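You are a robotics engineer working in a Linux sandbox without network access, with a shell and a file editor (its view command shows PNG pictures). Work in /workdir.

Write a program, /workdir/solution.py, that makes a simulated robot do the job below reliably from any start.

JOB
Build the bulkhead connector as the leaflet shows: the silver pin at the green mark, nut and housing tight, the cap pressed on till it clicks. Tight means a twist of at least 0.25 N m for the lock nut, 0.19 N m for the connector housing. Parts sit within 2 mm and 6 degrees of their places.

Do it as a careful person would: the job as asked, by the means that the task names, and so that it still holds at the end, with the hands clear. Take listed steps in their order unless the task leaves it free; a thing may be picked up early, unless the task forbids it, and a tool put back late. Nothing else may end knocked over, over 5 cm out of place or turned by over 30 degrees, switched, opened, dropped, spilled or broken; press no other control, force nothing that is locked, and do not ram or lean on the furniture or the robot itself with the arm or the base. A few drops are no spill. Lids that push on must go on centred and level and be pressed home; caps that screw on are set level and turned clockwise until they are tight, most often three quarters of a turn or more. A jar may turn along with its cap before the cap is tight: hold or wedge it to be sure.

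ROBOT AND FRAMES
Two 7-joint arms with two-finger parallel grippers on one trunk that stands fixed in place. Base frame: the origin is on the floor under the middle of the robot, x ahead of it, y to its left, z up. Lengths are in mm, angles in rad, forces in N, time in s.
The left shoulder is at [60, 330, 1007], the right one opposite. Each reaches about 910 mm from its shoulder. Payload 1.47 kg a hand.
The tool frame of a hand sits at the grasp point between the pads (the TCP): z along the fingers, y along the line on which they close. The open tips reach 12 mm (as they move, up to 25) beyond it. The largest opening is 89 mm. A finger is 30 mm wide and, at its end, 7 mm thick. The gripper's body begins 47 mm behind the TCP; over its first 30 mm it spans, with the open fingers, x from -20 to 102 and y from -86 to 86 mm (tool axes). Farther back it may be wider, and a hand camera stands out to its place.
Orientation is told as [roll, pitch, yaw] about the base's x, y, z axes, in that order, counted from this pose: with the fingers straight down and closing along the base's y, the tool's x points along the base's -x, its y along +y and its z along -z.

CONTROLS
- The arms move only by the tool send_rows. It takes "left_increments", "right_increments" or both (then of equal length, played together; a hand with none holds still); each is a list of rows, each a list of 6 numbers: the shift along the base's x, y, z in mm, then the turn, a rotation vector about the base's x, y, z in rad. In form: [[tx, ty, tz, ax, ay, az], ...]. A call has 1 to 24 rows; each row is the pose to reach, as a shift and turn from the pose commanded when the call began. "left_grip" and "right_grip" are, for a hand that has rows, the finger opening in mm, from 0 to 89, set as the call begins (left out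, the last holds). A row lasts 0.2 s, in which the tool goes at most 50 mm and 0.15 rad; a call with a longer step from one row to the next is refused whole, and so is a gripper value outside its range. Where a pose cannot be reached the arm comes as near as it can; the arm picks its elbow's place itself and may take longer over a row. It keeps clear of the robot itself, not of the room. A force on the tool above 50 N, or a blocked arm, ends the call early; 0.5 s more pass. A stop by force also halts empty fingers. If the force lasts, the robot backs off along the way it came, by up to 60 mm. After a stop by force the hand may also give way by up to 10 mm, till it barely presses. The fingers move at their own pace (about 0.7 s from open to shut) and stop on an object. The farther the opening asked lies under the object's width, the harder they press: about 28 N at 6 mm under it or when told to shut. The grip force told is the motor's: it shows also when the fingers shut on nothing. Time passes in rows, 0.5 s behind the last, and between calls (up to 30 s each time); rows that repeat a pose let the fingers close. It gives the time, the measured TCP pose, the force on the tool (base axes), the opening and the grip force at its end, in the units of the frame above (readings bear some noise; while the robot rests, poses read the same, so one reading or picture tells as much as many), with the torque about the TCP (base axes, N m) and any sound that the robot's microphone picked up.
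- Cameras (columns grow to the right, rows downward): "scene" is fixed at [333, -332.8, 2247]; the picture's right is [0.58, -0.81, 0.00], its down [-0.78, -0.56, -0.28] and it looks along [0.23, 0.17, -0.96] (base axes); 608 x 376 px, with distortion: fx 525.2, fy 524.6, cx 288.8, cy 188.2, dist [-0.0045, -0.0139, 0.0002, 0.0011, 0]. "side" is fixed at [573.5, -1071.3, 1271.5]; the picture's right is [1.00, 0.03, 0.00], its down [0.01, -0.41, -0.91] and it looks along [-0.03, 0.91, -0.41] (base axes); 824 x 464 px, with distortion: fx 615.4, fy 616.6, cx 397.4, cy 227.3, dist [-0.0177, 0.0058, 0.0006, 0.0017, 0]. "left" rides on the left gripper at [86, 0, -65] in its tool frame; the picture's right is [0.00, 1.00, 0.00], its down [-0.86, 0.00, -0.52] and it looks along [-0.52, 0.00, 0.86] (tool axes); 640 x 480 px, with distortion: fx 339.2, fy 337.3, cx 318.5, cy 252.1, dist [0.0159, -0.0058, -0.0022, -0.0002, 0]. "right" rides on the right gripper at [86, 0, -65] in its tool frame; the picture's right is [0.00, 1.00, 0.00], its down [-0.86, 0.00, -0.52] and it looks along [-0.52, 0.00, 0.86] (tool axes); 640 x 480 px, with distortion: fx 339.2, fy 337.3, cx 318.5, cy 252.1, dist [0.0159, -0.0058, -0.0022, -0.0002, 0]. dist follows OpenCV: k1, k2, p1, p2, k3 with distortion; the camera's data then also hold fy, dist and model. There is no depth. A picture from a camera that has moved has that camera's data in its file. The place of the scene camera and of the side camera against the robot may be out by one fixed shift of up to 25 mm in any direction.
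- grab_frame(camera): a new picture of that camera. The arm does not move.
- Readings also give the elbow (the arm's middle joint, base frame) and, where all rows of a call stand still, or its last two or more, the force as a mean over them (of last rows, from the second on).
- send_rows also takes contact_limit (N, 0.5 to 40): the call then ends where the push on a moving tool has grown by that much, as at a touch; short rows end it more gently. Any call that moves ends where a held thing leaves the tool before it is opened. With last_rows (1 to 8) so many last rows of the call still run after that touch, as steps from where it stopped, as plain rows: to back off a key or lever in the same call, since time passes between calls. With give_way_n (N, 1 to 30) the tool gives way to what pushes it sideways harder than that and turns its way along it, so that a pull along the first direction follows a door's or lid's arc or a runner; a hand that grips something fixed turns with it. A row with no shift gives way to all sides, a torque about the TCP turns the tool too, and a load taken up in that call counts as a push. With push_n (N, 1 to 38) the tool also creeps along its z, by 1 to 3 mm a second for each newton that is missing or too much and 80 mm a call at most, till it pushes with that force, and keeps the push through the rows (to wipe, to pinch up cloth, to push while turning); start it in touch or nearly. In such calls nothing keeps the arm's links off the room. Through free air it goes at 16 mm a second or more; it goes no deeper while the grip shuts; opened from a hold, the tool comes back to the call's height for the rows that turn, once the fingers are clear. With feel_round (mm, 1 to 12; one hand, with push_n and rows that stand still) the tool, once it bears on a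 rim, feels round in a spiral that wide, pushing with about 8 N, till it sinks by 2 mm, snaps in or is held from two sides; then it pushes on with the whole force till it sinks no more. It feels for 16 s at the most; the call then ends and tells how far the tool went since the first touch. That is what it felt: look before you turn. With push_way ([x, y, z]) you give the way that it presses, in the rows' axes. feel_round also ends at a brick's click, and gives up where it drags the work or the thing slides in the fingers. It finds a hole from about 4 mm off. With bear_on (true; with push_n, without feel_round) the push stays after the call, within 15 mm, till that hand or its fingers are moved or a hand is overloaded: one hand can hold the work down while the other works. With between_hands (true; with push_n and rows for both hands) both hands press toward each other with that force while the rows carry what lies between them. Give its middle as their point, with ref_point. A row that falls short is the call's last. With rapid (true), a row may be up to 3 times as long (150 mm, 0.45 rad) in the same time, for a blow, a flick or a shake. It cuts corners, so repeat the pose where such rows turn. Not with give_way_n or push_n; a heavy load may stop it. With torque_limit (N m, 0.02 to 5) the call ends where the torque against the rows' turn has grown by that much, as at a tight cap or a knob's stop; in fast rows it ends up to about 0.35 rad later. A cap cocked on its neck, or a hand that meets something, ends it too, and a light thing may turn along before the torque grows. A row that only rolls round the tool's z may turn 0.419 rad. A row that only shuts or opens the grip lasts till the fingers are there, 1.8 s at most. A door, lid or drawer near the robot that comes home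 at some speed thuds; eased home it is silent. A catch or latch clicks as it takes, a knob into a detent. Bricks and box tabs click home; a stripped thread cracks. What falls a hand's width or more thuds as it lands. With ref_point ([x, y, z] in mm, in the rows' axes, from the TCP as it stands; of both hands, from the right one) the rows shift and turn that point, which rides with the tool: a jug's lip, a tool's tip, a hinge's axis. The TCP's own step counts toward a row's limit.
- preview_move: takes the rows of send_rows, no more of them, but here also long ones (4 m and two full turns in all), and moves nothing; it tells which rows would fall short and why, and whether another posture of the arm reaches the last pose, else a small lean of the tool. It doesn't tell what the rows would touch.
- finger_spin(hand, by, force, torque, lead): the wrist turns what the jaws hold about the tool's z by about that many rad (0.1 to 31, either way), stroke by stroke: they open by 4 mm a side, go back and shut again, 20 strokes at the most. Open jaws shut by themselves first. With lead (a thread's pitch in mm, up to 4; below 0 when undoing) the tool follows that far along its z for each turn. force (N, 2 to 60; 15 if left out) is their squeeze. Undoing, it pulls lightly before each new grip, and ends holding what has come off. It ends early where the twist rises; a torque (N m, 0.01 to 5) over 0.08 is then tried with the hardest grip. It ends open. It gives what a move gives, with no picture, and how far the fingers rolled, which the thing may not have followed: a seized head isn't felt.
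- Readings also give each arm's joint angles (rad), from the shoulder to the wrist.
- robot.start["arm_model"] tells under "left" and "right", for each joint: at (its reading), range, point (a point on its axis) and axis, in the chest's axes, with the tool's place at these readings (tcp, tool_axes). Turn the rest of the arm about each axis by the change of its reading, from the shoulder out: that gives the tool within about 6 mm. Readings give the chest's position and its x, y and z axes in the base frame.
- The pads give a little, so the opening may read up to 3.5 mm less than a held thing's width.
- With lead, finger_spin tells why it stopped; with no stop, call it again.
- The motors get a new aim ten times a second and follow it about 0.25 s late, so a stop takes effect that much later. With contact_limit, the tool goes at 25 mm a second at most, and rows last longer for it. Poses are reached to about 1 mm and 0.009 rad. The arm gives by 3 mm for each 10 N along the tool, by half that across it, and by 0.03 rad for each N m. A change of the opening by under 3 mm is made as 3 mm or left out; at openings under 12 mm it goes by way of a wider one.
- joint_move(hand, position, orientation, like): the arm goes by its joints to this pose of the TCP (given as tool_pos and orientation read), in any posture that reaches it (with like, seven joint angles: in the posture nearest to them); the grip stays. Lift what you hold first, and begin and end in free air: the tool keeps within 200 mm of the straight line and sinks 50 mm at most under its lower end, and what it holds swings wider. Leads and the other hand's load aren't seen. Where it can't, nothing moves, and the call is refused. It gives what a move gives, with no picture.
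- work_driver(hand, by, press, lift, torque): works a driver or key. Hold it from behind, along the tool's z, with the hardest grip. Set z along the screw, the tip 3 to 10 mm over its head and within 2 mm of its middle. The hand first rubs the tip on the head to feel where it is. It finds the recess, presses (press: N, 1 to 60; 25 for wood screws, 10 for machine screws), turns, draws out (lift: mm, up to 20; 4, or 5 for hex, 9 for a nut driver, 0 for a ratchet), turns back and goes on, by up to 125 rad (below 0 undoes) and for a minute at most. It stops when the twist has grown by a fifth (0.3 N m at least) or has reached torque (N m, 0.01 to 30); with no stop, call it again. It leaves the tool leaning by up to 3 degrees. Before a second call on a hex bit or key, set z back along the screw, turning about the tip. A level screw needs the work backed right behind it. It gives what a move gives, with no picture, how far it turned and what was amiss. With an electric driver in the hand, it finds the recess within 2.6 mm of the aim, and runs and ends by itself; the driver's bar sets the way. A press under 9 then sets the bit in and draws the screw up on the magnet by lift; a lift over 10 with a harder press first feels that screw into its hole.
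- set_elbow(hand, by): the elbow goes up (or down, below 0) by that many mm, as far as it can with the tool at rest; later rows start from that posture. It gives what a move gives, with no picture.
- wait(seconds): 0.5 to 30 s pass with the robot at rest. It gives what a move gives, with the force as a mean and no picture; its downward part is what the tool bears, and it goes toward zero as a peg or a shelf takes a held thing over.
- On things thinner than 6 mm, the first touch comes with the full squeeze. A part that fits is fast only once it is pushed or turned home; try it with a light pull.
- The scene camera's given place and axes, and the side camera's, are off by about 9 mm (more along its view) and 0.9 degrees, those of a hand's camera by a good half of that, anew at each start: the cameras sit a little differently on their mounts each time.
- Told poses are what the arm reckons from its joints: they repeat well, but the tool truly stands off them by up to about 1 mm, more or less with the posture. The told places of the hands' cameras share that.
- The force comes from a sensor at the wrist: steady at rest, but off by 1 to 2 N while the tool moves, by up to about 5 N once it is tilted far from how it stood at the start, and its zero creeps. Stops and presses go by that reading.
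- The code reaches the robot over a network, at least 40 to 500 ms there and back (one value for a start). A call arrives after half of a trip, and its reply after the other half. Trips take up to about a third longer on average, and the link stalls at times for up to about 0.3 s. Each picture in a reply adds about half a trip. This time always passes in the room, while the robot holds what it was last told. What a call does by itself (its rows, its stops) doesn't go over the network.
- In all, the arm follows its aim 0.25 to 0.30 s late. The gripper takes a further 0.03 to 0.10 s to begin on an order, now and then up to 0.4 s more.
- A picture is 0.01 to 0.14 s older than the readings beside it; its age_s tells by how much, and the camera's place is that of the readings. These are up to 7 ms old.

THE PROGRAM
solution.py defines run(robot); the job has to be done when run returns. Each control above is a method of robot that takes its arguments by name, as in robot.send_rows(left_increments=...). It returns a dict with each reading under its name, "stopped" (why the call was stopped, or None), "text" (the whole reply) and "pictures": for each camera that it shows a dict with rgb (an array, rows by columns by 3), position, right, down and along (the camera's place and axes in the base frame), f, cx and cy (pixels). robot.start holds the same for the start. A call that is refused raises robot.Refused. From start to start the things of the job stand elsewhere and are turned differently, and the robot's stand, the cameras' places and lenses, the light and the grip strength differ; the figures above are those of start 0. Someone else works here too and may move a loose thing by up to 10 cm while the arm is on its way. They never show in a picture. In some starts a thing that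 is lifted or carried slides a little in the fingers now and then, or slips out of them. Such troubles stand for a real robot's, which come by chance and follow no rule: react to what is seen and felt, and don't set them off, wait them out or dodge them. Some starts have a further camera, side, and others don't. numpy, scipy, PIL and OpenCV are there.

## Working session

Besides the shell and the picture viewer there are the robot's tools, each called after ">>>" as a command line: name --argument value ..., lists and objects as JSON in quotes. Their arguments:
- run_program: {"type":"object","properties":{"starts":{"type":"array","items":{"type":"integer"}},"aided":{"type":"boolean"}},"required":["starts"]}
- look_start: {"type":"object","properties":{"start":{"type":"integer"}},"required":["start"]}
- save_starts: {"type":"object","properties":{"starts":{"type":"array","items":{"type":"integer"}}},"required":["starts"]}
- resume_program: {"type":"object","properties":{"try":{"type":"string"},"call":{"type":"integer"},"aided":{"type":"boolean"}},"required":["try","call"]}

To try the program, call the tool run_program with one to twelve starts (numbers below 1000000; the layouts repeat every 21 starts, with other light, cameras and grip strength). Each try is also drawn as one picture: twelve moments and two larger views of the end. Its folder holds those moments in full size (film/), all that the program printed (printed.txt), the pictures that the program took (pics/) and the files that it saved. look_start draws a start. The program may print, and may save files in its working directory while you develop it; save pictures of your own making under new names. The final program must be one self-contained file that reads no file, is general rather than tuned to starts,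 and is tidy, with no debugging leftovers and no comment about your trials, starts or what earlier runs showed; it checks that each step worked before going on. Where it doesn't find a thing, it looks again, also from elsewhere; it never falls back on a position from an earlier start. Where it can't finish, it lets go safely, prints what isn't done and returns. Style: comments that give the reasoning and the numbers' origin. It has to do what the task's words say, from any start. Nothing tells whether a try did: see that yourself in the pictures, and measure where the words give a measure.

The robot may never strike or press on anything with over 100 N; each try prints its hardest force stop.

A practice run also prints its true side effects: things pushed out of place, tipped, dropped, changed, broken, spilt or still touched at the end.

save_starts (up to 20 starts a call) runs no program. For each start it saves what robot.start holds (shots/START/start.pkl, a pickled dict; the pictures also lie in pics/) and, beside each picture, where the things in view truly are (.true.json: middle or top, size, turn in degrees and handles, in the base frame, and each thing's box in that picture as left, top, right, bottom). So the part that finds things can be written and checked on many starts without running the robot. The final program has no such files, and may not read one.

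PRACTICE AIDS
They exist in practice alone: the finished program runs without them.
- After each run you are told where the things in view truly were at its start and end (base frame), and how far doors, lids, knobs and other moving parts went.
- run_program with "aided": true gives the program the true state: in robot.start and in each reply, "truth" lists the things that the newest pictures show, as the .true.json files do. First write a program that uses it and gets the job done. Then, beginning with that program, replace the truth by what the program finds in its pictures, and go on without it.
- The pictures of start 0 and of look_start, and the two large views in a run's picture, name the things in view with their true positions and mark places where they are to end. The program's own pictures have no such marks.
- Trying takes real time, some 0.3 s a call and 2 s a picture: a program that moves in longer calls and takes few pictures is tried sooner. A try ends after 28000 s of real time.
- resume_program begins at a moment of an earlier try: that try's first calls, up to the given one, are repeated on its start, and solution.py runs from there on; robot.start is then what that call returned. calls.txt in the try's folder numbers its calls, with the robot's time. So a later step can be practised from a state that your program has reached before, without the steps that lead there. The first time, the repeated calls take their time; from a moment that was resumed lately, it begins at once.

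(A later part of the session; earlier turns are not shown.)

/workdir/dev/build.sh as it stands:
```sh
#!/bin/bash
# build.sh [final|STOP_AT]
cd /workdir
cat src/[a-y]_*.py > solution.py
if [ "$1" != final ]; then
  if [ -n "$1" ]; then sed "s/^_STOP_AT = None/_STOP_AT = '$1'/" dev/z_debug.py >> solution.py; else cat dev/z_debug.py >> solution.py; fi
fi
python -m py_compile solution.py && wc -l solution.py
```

>>> run_program --starts '[300,301,302,303,304,305,306,307,308,309,310,311]'

```text
start 300: the program ran to its end; ended at 940 s after 405 calls; force stops 0; side effects: none; picture: runs/083_start300/film.png
truly, at the start (base frame, mm): flange gasket middle [715.0, 220.0, 756.0], turned -90.0 degrees; lower insert middle [605.0, 66.0, 755.0], turned -57.0 degrees; earth pin middle [735.0, -135.0, 787.0], turned -90.0 degrees; contact pin middle [735.0, -171.0, 785.0], turned -90.0 degrees; contact pin middle [695.0, -99.0, 785.0], turned -90.0 degrees; contact pin middle [695.0, -135.0, 785.0], turned -90.0 degrees; contact pin middle [695.0, -171.0, 785.0], turned -90.0 degrees; contact pin middle [735.0, -99.0, 785.0], turned -90.0 degrees; seal disc middle [857.0, 191.0, 744.0], turned -61.0 degrees; upper insert middle [598.0, 183.0, 747.0], turned -17.0 degrees; coding ring middle [644.0, -252.0, 745.0], turned 110.0 degrees; lock nut middle [783.0, 324.0, 745.0], turned 39.0 degrees; connector housing middle [870.0, 100.0, 770.0], turned 67.0 degrees; dust cap middle [738.0, -287.0, 747.0], turned -37.0 degrees; connector shell middle [715.0, 50.0, 763.0], turned -90.0 degrees
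truly, at the end (base frame, mm): flange gasket middle [715.0, 50.0, 766.0], turned -116.0 degrees; lower insert middle [716.0, 50.0, 779.0], turned -92.0 degrees; earth pin middle [714.0, 37.0, 790.0], turned -92.0 degrees; contact pin middle [726.0, 55.0, 788.0], turned -92.0 degrees; contact pin middle [704.0, 44.0, 788.0], turned -62.0 degrees; contact pin middle [715.0, 62.0, 788.0], turned -62.0 degrees; contact pin middle [725.0, 43.0, 788.0], turned -64.0 degrees; contact pin middle [704.0, 56.0, 788.0], turned -48.0 degrees; seal disc middle [715.0, 49.0, 800.0], turned -92.0 degrees; upper insert middle [715.0, 49.0, 811.0], turned -32.0 degrees; coding ring middle [715.0, 51.0, 819.0], turned 94.0 degrees; lock nut middle [715.0, 50.0, 772.0], turned 13.0 degrees; connector housing middle [715.0, 50.0, 808.0], turned 95.0 degrees; dust cap middle [715.0, 50.0, 835.0], turned -13.0 degrees

start 301: the program ran to its end; ended at 1001 s after 412 calls; force stops 0; side effects: none; picture: runs/083_start301/film.png
truly, at the start (base frame, mm): flange gasket middle [669.0, 217.0, 756.0], turned -89.0 degrees; lower insert middle [846.0, 380.0, 755.0], turned 130.0 degrees; earth pin middle [685.0, -135.0, 787.0], turned -90.0 degrees; contact pin middle [685.0, -171.0, 785.0], turned -90.0 degrees; contact pin middle [645.0, -99.0, 785.0], turned -90.0 degrees; contact pin middle [645.0, -135.0, 785.0], turned -90.0 degrees; contact pin middle [645.0, -171.0, 785.0], turned -90.0 degrees; contact pin middle [685.0, -99.0, 785.0], turned -90.0 degrees; seal disc middle [565.0, -35.0, 744.0], turned -108.0 degrees; upper insert middle [565.0, 213.0, 747.0], turned -148.0 degrees; coding ring middle [824.0, -22.0, 745.0], turned -54.0 degrees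; lock nut middle [762.0, 345.0, 745.0], turned 29.0 degrees; connector housing middle [817.0, -114.0, 770.0], turned -13.0 degrees; dust cap middle [720.0, -250.0, 747.0], turned -100.0 degrees; connector shell middle [665.0, 50.0, 763.0], turned -90.0 degrees
truly, at the end (base frame, mm): flange gasket middle [665.0, 50.0, 766.0], turned -86.0 degrees; lower insert middle [666.0, 50.0, 779.0], turned -91.0 degrees; earth pin middle [664.0, 38.0, 790.0], turned -91.0 degrees; contact pin middle [675.0, 56.0, 788.0], turned -61.0 degrees; contact pin middle [654.0, 44.0, 788.0], turned -57.0 degrees; contact pin middle [665.0, 63.0, 788.0], turned -48.0 degrees; contact pin middle [675.0, 44.0, 788.0], turned -48.0 degrees; contact pin middle [654.0, 57.0, 788.0], turned -94.0 degrees; seal disc middle [665.0, 50.0, 800.0], turned -91.0 degrees; upper insert middle [664.0, 50.0, 811.0], turned 149.0 degrees; coding ring middle [665.0, 50.0, 819.0], turned 13.0 degrees; lock nut middle [665.0, 50.0, 772.0], turned -12.0 degrees; connector housing middle [665.0, 50.0, 808.0], turned 11.0 degrees; dust cap middle [665.0, 50.0, 836.0], turned -83.0 degrees
the lock nut is not where it was; looking again

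start 302: the program ran to its end; ended at 947 s after 388 calls; force stops 0; side effects: none; picture: runs/083_start302/film.png
truly, at the start (base frame, mm): flange gasket middle [665.0, 170.0, 756.0], turned -90.0 degrees; lower insert middle [560.0, 345.0, 755.0], turned -98.0 degrees; earth pin middle [685.0, -185.0, 787.0], turned -90.0 degrees; contact pin middle [685.0, -221.0, 785.0], turned -90.0 degrees; contact pin middle [645.0, -149.0, 785.0], turned -90.0 degrees; contact pin middle [645.0, -185.0, 785.0], turned -90.0 degrees; contact pin middle [645.0, -221.0, 785.0], turned -90.0 degrees; contact pin middle [685.0, -149.0, 785.0], turned -90.0 degrees; seal disc middle [564.0, 89.0, 744.0], turned -179.0 degrees; upper insert middle [840.0, 25.0, 747.0], turned 83.0 degrees; coding ring middle [577.0, -81.0, 745.0], turned -98.0 degrees; lock nut middle [706.0, 313.0, 745.0], turned -79.0 degrees; connector housing middle [821.0, -57.0, 770.0], turned 112.0 degrees; dust cap middle [668.0, -361.0, 747.0], turned 81.0 degrees; connector shell middle [665.0, 0.0, 763.0], turned -90.0 degrees
truly, at the end (base frame, mm): flange gasket middle [665.0, 0.0, 766.0], turned -90.0 degrees; lower insert middle [666.0, 0.0, 779.0], turned -93.0 degrees; earth pin middle [664.0, -12.0, 790.0], turned -110.0 degrees; contact pin middle [676.0, 6.0, 788.0], turned -60.0 degrees; contact pin middle [654.0, -5.0, 788.0], turned -63.0 degrees; contact pin middle [665.0, 13.0, 788.0], turned -101.0 degrees; contact pin middle [676.0, -7.0, 788.0], turned -62.0 degrees; contact pin middle [654.0, 7.0, 788.0], turned -47.0 degrees; seal disc middle [665.0, 0.0, 800.0], turned 147.0 degrees; upper insert middle [665.0, 0.0, 811.0], turned 28.0 degrees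; coding ring middle [665.0, -1.0, 819.0], turned -112.0 degrees; lock nut middle [665.0, 0.0, 772.0], turned -130.0 degrees; connector housing middle [665.0, 0.0, 808.0], turned 173.0 degrees; dust cap middle [665.0, 0.0, 835.0], turned 144.0 degrees

start 303: the program ran to its end; ended at 1010 s after 398 calls; force stops 0; side effects: none; picture: runs/083_start303/film.png
truly, at the start (base frame, mm): flange gasket middle [665.0, 120.0, 756.0], turned -90.0 degrees; lower insert middle [547.0, -38.0, 755.0], turned -102.0 degrees; earth pin middle [685.0, -235.0, 787.0], turned -90.0 degrees; contact pin middle [685.0, -271.0, 785.0], turned -90.0 degrees; contact pin middle [645.0, -199.0, 785.0], turned -90.0 degrees; contact pin middle [645.0, -235.0, 785.0], turned -90.0 degrees; contact pin middle [645.0, -271.0, 785.0], turned -90.0 degrees; contact pin middle [685.0, -199.0, 785.0], turned -90.0 degrees; seal disc middle [562.0, 160.0, 744.0], turned -62.0 degrees; upper insert middle [789.0, 218.0, 747.0], turned 157.0 degrees; coding ring middle [556.0, -199.0, 745.0], turned -160.0 degrees; lock nut middle [705.0, 276.0, 745.0], turned 142.0 degrees; connector housing middle [778.0, -33.0, 770.0], turned -164.0 degrees; dust cap middle [762.0, -362.0, 747.0], turned -84.0 degrees; connector shell middle [665.0, -50.0, 763.0], turned -90.0 degrees
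truly, at the end (base frame, mm): flange gasket middle [665.0, -50.0, 766.0], turned -102.0 degrees; lower insert middle [666.0, -50.0, 779.0], turned -91.0 degrees; earth pin middle [664.0, -62.0, 790.0], turned -90.0 degrees; contact pin middle [676.0, -44.0, 788.0], turned -60.0 degrees; contact pin middle [654.0, -56.0, 788.0], turned -60.0 degrees; contact pin middle [665.0, -37.0, 788.0], turned -93.0 degrees; contact pin middle [676.0, -56.0, 788.0], turned -63.0 degrees; contact pin middle [654.0, -43.0, 788.0], turned -45.0 degrees; seal disc middle [665.0, -50.0, 800.0], turned -90.0 degrees; upper insert middle [665.0, -50.0, 811.0], turned 150.0 degrees; coding ring middle [665.0, -50.0, 819.0], turned -148.0 degrees; lock nut middle [665.0, -50.0, 772.0], turned 89.0 degrees; connector housing middle [665.0, -50.0, 808.0], turned -135.0 degrees; dust cap middle [665.0, -50.0, 835.0], turned -50.0 degrees

start 304: the program ran to its end; ended at 944 s after 396 calls; force stops 0; side effects: none; picture: runs/083_start304/film.png
truly, at the start (base frame, mm): flange gasket middle [665.0, 120.0, 756.0], turned -90.0 degrees; lower insert middle [772.0, 41.0, 755.0], turned 40.0 degrees; earth pin middle [685.0, -235.0, 787.0], turned -90.0 degrees; contact pin middle [685.0, -271.0, 785.0], turned -90.0 degrees; contact pin middle [645.0, -199.0, 785.0], turned -90.0 degrees; contact pin middle [645.0, -235.0, 785.0], turned -90.0 degrees; contact pin middle [645.0, -271.0, 785.0], turned -90.0 degrees; contact pin middle [685.0, -199.0, 785.0], turned -90.0 degrees; seal disc middle [799.0, 205.0, 744.0], turned 53.0 degrees; upper insert middle [563.0, 84.0, 747.0], turned -45.0 degrees; coding ring middle [568.0, -164.0, 745.0], turned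 -173.0 degrees; lock nut middle [645.0, 244.0, 745.0], turned -100.0 degrees; connector housing middle [806.0, -201.0, 770.0], turned 169.0 degrees; dust cap middle [717.0, -506.0, 747.0], turned -49.0 degrees; connector shell middle [665.0, -50.0, 763.0], turned -90.0 degrees
truly, at the end (base frame, mm): flange gasket middle [665.0, -49.0, 766.0], turned -97.0 degrees; lower insert middle [666.0, -50.0, 779.0], turned -91.0 degrees; earth pin middle [665.0, -62.0, 790.0], turned -91.0 degrees; contact pin middle [676.0, -43.0, 788.0], turned -61.0 degrees; contact pin middle [654.0, -56.0, 788.0], turned -61.0 degrees; contact pin middle [665.0, -38.0, 788.0], turned -91.0 degrees; contact pin middle [675.0, -56.0, 788.0], turned -64.0 degrees; contact pin middle [654.0, -43.0, 788.0], turned -48.0 degrees; seal disc middle [665.0, -50.0, 800.0], turned 29.0 degrees; upper insert middle [665.0, -49.0, 811.0], turned -31.0 degrees; coding ring middle [665.0, -50.0, 819.0], turned -158.0 degrees; lock nut middle [665.0, -50.0, 772.0], turned -166.0 degrees; connector housing middle [665.0, -50.0, 808.0], turned -164.0 degrees; dust cap middle [665.0, -49.0, 836.0], turned -8.0 degrees

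start 305: the program ran to its end; ended at 985 s after 406 calls; force stops 0; side effects: none; picture: runs/083_start305/film.png
truly, at the start (base frame, mm): flange gasket middle [662.0, 172.0, 756.0], turned -93.0 degrees; lower insert middle [798.0, 46.0, 755.0], turned -55.0 degrees; earth pin middle [685.0, -185.0, 787.0], turned -90.0 degrees; contact pin middle [685.0, -221.0, 785.0], turned -90.0 degrees; contact pin middle [645.0, -149.0, 785.0], turned -90.0 degrees; contact pin middle [645.0, -185.0, 785.0], turned -90.0 degrees; contact pin middle [645.0, -221.0, 785.0], turned -90.0 degrees; contact pin middle [685.0, -149.0, 785.0], turned -90.0 degrees; seal disc middle [547.0, 270.0, 744.0], turned 108.0 degrees; upper insert middle [666.0, 289.0, 747.0], turned -172.0 degrees; coding ring middle [822.0, -159.0, 745.0], turned -105.0 degrees; lock nut middle [566.0, 157.0, 745.0], turned 64.0 degrees; connector housing middle [786.0, -56.0, 770.0], turned 146.0 degrees; dust cap middle [735.0, -319.0, 747.0], turned -122.0 degrees; connector shell middle [665.0, 0.0, 763.0], turned -90.0 degrees
truly, at the end (base frame, mm): flange gasket middle [666.0, 0.0, 766.0], turned -90.0 degrees; lower insert middle [667.0, 0.0, 779.0], turned -90.0 degrees; earth pin middle [666.0, -12.0, 790.0], turned -90.0 degrees; contact pin middle [677.0, 6.0, 788.0], turned -61.0 degrees; contact pin middle [654.0, -6.0, 788.0], turned -58.0 degrees; contact pin middle [666.0, 13.0, 787.0], turned -90.0 degrees; contact pin middle [676.0, -6.0, 788.0], turned -61.0 degrees; contact pin middle [655.0, 6.0, 788.0], turned -45.0 degrees; seal disc middle [665.0, 0.0, 800.0], turned 30.0 degrees; upper insert middle [665.0, 0.0, 811.0], turned -150.0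 degrees; coding ring middle [665.0, 1.0, 819.0], turned -92.0 degrees; lock nut middle [665.0, 0.0, 772.0], turned 12.0 degrees; connector housing middle [665.0, 0.0, 808.0], turned 117.0 degrees; dust cap middle [665.0, 0.0, 835.0], turned -99.0 degrees
the lock nut is not where it was; looking again

start 306: the program ran to its end; ended at 932 s after 407 calls; force stops 0; side effects: none; picture: runs/083_start306/film.png
truly, at the start (base frame, mm): flange gasket middle [665.0, 170.0, 756.0], turned -90.0 degrees; lower insert middle [813.0, -228.0, 755.0], turned 54.0 degrees; earth pin middle [685.0, -185.0, 787.0], turned -90.0 degrees; contact pin middle [685.0, -221.0, 785.0], turned -90.0 degrees; contact pin middle [645.0, -149.0, 785.0], turned -90.0 degrees; contact pin middle [645.0, -185.0, 785.0], turned -90.0 degrees; contact pin middle [645.0, -221.0, 785.0], turned -90.0 degrees; contact pin middle [685.0, -149.0, 785.0], turned -90.0 degrees; seal disc middle [555.0, -52.0, 744.0], turned 155.0 degrees; upper insert middle [544.0, 123.0, 747.0], turned 76.0 degrees; coding ring middle [901.0, -323.0, 745.0], turned 43.0 degrees; lock nut middle [721.0, 285.0, 745.0], turned -73.0 degrees; connector housing middle [785.0, -65.0, 770.0], turned 95.0 degrees; dust cap middle [649.0, -303.0, 747.0], turned -103.0 degrees; connector shell middle [665.0, 0.0, 763.0], turned -90.0 degrees
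truly, at the end (base frame, mm): flange gasket middle [666.0, 0.0, 766.0], turned -88.0 degrees; lower insert middle [666.0, 1.0, 779.0], turned -90.0 degrees; earth pin middle [665.0, -12.0, 790.0], turned -90.0 degrees; contact pin middle [676.0, 7.0, 788.0], turned -59.0 degrees; contact pin middle [654.0, -5.0, 788.0], turned -60.0 degrees; contact pin middle [665.0, 13.0, 788.0], turned -91.0 degrees; contact pin middle [676.0, -6.0, 788.0], turned -61.0 degrees; contact pin middle [654.0, 7.0, 788.0], turned -41.0 degrees; seal disc middle [665.0, 0.0, 800.0], turned 149.0 degrees; upper insert middle [665.0, 1.0, 811.0], turned 89.0 degrees; coding ring middle [665.0, 0.0, 819.0], turned 122.0 degrees; lock nut middle [665.0, 0.0, 772.0], turned -104.0 degrees; connector housing middle [665.0, 0.0, 808.0], turned 146.0 degrees; dust cap middle [665.0, 0.0, 835.0], turned -110.0 degrees

start 307: the program ran to its end; ended at 931 s after 390 calls; force stops 0; side effects: none; picture: runs/083_start307/film.png
truly, at the start (base frame, mm): flange gasket middle [665.0, 120.0, 756.0], turned -90.0 degrees; lower insert middle [574.0, -208.0, 755.0], turned -1.0 degrees; earth pin middle [685.0, -235.0, 787.0], turned -90.0 degrees; contact pin middle [685.0, -271.0, 785.0], turned -90.0 degrees; contact pin middle [645.0, -199.0, 785.0], turned -90.0 degrees; contact pin middle [645.0, -235.0, 785.0], turned -90.0 degrees; contact pin middle [645.0, -271.0, 785.0], turned -90.0 degrees; contact pin middle [685.0, -199.0, 785.0], turned -90.0 degrees; seal disc middle [559.0, 171.0, 744.0], turned -79.0 degrees; upper insert middle [749.0, 37.0, 747.0], turned -140.0 degrees; coding ring middle [568.0, -322.0, 745.0], turned 90.0 degrees; lock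 nut middle [559.0, 50.0, 745.0], turned 175.0 degrees; connector housing middle [792.0, -122.0, 770.0], turned -119.0 degrees; dust cap middle [702.0, -409.0, 747.0], turned -138.0 degrees; connector shell middle [665.0, -50.0, 763.0], turned -90.0 degrees
truly, at the end (base frame, mm): flange gasket middle [665.0, -49.0, 766.0], turned -105.0 degrees; lower insert middle [666.0, -50.0, 779.0], turned -91.0 degrees; earth pin middle [664.0, -62.0, 790.0], turned -91.0 degrees; contact pin middle [676.0, -44.0, 788.0], turned -61.0 degrees; contact pin middle [654.0, -56.0, 788.0], turned -61.0 degrees; contact pin middle [665.0, -37.0, 788.0], turned -91.0 degrees; contact pin middle [675.0, -56.0, 788.0], turned -65.0 degrees; contact pin middle [654.0, -43.0, 788.0], turned -44.0 degrees; seal disc middle [664.0, -50.0, 800.0], turned -92.0 degrees; upper insert middle [665.0, -50.0, 811.0], turned -151.0 degrees; coding ring middle [666.0, -50.0, 819.0], turned 59.0 degrees; lock nut middle [665.0, -50.0, 772.0], turned 178.0 degrees; connector housing middle [665.0, -50.0, 808.0], turned -102.0 degrees; dust cap middle [665.0, -50.0, 835.0], turned -88.0 degrees
the coding ring is not where it was; looking again

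start 308: the program ran to its end; ended at 1027 s after 399 calls; force stops 0; side effects: none; picture: runs/083_start308/film.png
truly, at the start (base frame, mm): flange gasket middle [665.0, 170.0, 756.0], turned -90.0 degrees; lower insert middle [561.0, 18.0, 755.0], turned -9.0 degrees; earth pin middle [685.0, -185.0, 787.0], turned -90.0 degrees; contact pin middle [685.0, -221.0, 785.0], turned -90.0 degrees; contact pin middle [645.0, -149.0, 785.0], turned -90.0 degrees; contact pin middle [645.0, -185.0, 785.0], turned -90.0 degrees; contact pin middle [645.0, -221.0, 785.0], turned -90.0 degrees; contact pin middle [685.0, -149.0, 785.0], turned -90.0 degrees; seal disc middle [779.0, 66.0, 744.0], turned 53.0 degrees; upper insert middle [742.0, 237.0, 747.0], turned -90.0 degrees; coding ring middle [885.0, -168.0, 745.0], turned -41.0 degrees; lock nut middle [596.0, 339.0, 745.0], turned -39.0 degrees; connector housing middle [763.0, -92.0, 770.0], turned -43.0 degrees; dust cap middle [678.0, -309.0, 747.0], turned 106.0 degrees; connector shell middle [665.0, 0.0, 763.0], turned -90.0 degrees
truly, at the end (base frame, mm): flange gasket middle [665.0, 0.0, 766.0], turned -96.0 degrees; lower insert middle [666.0, 0.0, 779.0], turned -91.0 degrees; earth pin middle [665.0, -12.0, 790.0], turned -91.0 degrees; contact pin middle [676.0, -6.0, 788.0], turned -23.0 degrees; contact pin middle [654.0, 7.0, 788.0], turned -71.0 degrees; contact pin middle [665.0, 13.0, 788.0], turned -91.0 degrees; contact pin middle [676.0, 7.0, 788.0], turned -91.0 degrees; contact pin middle [654.0, -6.0, 788.0], turned -67.0 degrees; seal disc middle [665.0, 1.0, 800.0], turned 29.0 degrees; upper insert middle [665.0, 0.0, 811.0], turned -91.0 degrees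; coding ring middle [665.0, 1.0, 819.0], turned 3.0 degrees; lock nut middle [665.0, 0.0, 772.0], turned -121.0 degrees; connector housing middle [665.0, 0.0, 808.0], turned -23.0 degrees; dust cap middle [665.0, 0.0, 836.0], turned 160.0 degrees

start 309: the program ran to its end; ended at 949 s after 406 calls; force stops 0; side effects: none; picture: runs/083_start309/film.png
truly, at the start (base frame, mm): flange gasket middle [667.0, 221.0, 756.0], turned -96.0 degrees; lower insert middle [547.0, 290.0, 755.0], turned -18.0 degrees; earth pin middle [685.0, -135.0, 787.0], turned -90.0 degrees; contact pin middle [685.0, -171.0, 785.0], turned -90.0 degrees; contact pin middle [645.0, -99.0, 785.0], turned -90.0 degrees; contact pin middle [645.0, -135.0, 785.0], turned -90.0 degrees; contact pin middle [645.0, -171.0, 785.0], turned -90.0 degrees; contact pin middle [685.0, -99.0, 785.0], turned -90.0 degrees; seal disc middle [763.0, 41.0, 744.0], turned -123.0 degrees; upper insert middle [554.0, 79.0, 747.0], turned -143.0 degrees; coding ring middle [790.0, -223.0, 745.0], turned -21.0 degrees; lock nut middle [630.0, 419.0, 745.0], turned 115.0 degrees; connector housing middle [760.0, -51.0, 770.0], turned -64.0 degrees; dust cap middle [616.0, -282.0, 747.0], turned -117.0 degrees; connector shell middle [665.0, 50.0, 763.0], turned -90.0 degrees
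truly, at the end (base frame, mm): flange gasket middle [665.0, 50.0, 766.0], turned -97.0 degrees; lower insert middle [666.0, 50.0, 779.0], turned -91.0 degrees; earth pin middle [665.0, 37.0, 790.0], turned -90.0 degrees; contact pin middle [676.0, 56.0, 788.0], turned -75.0 degrees; contact pin middle [654.0, 44.0, 788.0], turned -60.0 degrees; contact pin middle [665.0, 62.0, 788.0], turned -43.0 degrees; contact pin middle [676.0, 44.0, 788.0], turned -44.0 degrees; contact pin middle [654.0, 57.0, 788.0], turned -91.0 degrees; seal disc middle [665.0, 50.0, 800.0], turned -90.0 degrees; upper insert middle [665.0, 50.0, 811.0], turned -151.0 degrees; coding ring middle [665.0, 51.0, 819.0], turned 6.0 degrees; lock nut middle [665.0, 50.0, 772.0], turned 109.0 degrees; connector housing middle [665.0, 50.0, 808.0], turned -42.0 degrees; dust cap middle [665.0, 50.0, 835.0], turned -50.0 degrees
the housing is not where it was; looking again

start 310: the program ran to its end; ended at 897 s after 396 calls; force stops 0; side effects: none; picture: runs/083_start310/film.png
truly, at the start (base frame, mm): flange gasket middle [665.0, 170.0, 756.0], turned -90.0 degrees; lower insert middle [562.0, 339.0, 755.0], turned 175.0 degrees; earth pin middle [685.0, -185.0, 787.0], turned -90.0 degrees; contact pin middle [685.0, -221.0, 785.0], turned -90.0 degrees; contact pin middle [645.0, -149.0, 785.0], turned -90.0 degrees; contact pin middle [645.0, -185.0, 785.0], turned -90.0 degrees; contact pin middle [645.0, -221.0, 785.0], turned -90.0 degrees; contact pin middle [685.0, -149.0, 785.0], turned -90.0 degrees; seal disc middle [759.0, 208.0, 744.0], turned -157.0 degrees; upper insert middle [737.0, 80.0, 747.0], turned 156.0 degrees; coding ring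 middle [566.0, -228.0, 745.0], turned -157.0 degrees; lock nut middle [681.0, 298.0, 745.0], turned 82.0 degrees; connector housing middle [746.0, -89.0, 770.0], turned -174.0 degrees; dust cap middle [782.0, -271.0, 747.0], turned 61.0 degrees; connector shell middle [665.0, 0.0, 763.0], turned -90.0 degrees
truly, at the end (base frame, mm): flange gasket middle [665.0, 0.0, 766.0], turned -91.0 degrees; lower insert middle [666.0, 0.0, 779.0], turned -90.0 degrees; earth pin middle [665.0, -13.0, 790.0], turned -83.0 degrees; contact pin middle [676.0, -7.0, 788.0], turned -24.0 degrees; contact pin middle [654.0, 6.0, 788.0], turned -73.0 degrees; contact pin middle [665.0, 12.0, 788.0], turned -92.0 degrees; contact pin middle [676.0, 6.0, 787.0], turned -90.0 degrees; contact pin middle [654.0, -7.0, 788.0], turned -68.0 degrees; seal disc middle [665.0, 0.0, 800.0], turned -150.0 degrees; upper insert middle [665.0, -1.0, 811.0], turned 90.0 degrees; coding ring middle [665.0, 0.0, 819.0], turned 176.0 degrees; lock nut middle [665.0, 0.0, 772.0], turned 20.0 degrees; connector housing middle [665.0, 0.0, 808.0], turned -133.0 degrees; dust cap middle [665.0, 0.0, 835.0], turned 84.0 degrees

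start 311: the program ran to its end; ended at 958 s after 401 calls; force stops 0; side effects: none; picture: runs/083_start311/film.png
truly, at the start (base frame, mm): flange gasket middle [665.0, 170.0, 756.0], turned -90.0 degrees; lower insert middle [559.0, 227.0, 755.0], turned 96.0 degrees; earth pin middle [685.0, -185.0, 787.0], turned -90.0 degrees; contact pin middle [685.0, -221.0, 785.0], turned -90.0 degrees; contact pin middle [645.0, -149.0, 785.0], turned -90.0 degrees; contact pin middle [645.0, -185.0, 785.0], turned -90.0 degrees; contact pin middle [645.0, -221.0, 785.0], turned -90.0 degrees; contact pin middle [685.0, -149.0, 785.0], turned -90.0 degrees; seal disc middle [572.0, -61.0, 744.0], turned -118.0 degrees; upper insert middle [753.0, 182.0, 747.0], turned 17.0 degrees; coding ring middle [871.0, -284.0, 745.0], turned 154.0 degrees; lock nut middle [577.0, 135.0, 745.0], turned -153.0 degrees; connector housing middle [784.0, -29.0, 770.0], turned -103.0 degrees; dust cap middle [731.0, -416.0, 747.0], turned -109.0 degrees; connector shell middle [665.0, 0.0, 763.0], turned -90.0 degrees
truly, at the end (base frame, mm): flange gasket middle [665.0, -1.0, 766.0], turned -90.0 degrees; lower insert middle [666.0, 0.0, 779.0], turned -91.0 degrees; earth pin middle [665.0, -13.0, 790.0], turned -91.0 degrees; contact pin middle [676.0, 6.0, 788.0], turned -61.0 degrees; contact pin middle [654.0, -7.0, 788.0], turned -59.0 degrees; contact pin middle [665.0, 12.0, 788.0], turned -91.0 degrees; contact pin middle [676.0, -7.0, 788.0], turned -61.0 degrees; contact pin middle [654.0, 6.0, 788.0], turned -32.0 degrees; seal disc middle [665.0, 0.0, 800.0], turned -151.0 degrees; upper insert middle [665.0, 0.0, 811.0], turned 29.0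 degrees; coding ring middle [665.0, 0.0, 819.0], turned -143.0 degrees; lock nut middle [665.0, 0.0, 772.0], turned -176.0 degrees; connector housing middle [665.0, 0.0, 808.0], turned -53.0 degrees; dust cap middle [665.0, 0.0, 835.0], turned -76.0 degrees
the lower insert slipped out of the fingers; looking again
```

```bash
cd /workdir; dev/build.sh final; cmp solution.py old/solution_081.py && echo same; wc -l solution.py; grep -n -i -E "truth|debug|open\(|pickle|imwrite|start [0-9]" solution.py | head -20
```

```text
1983 solution.py
same
1983 solution.py
1747:            if grasp is None:  # one that seemed to stand may in truth be propped on something
```

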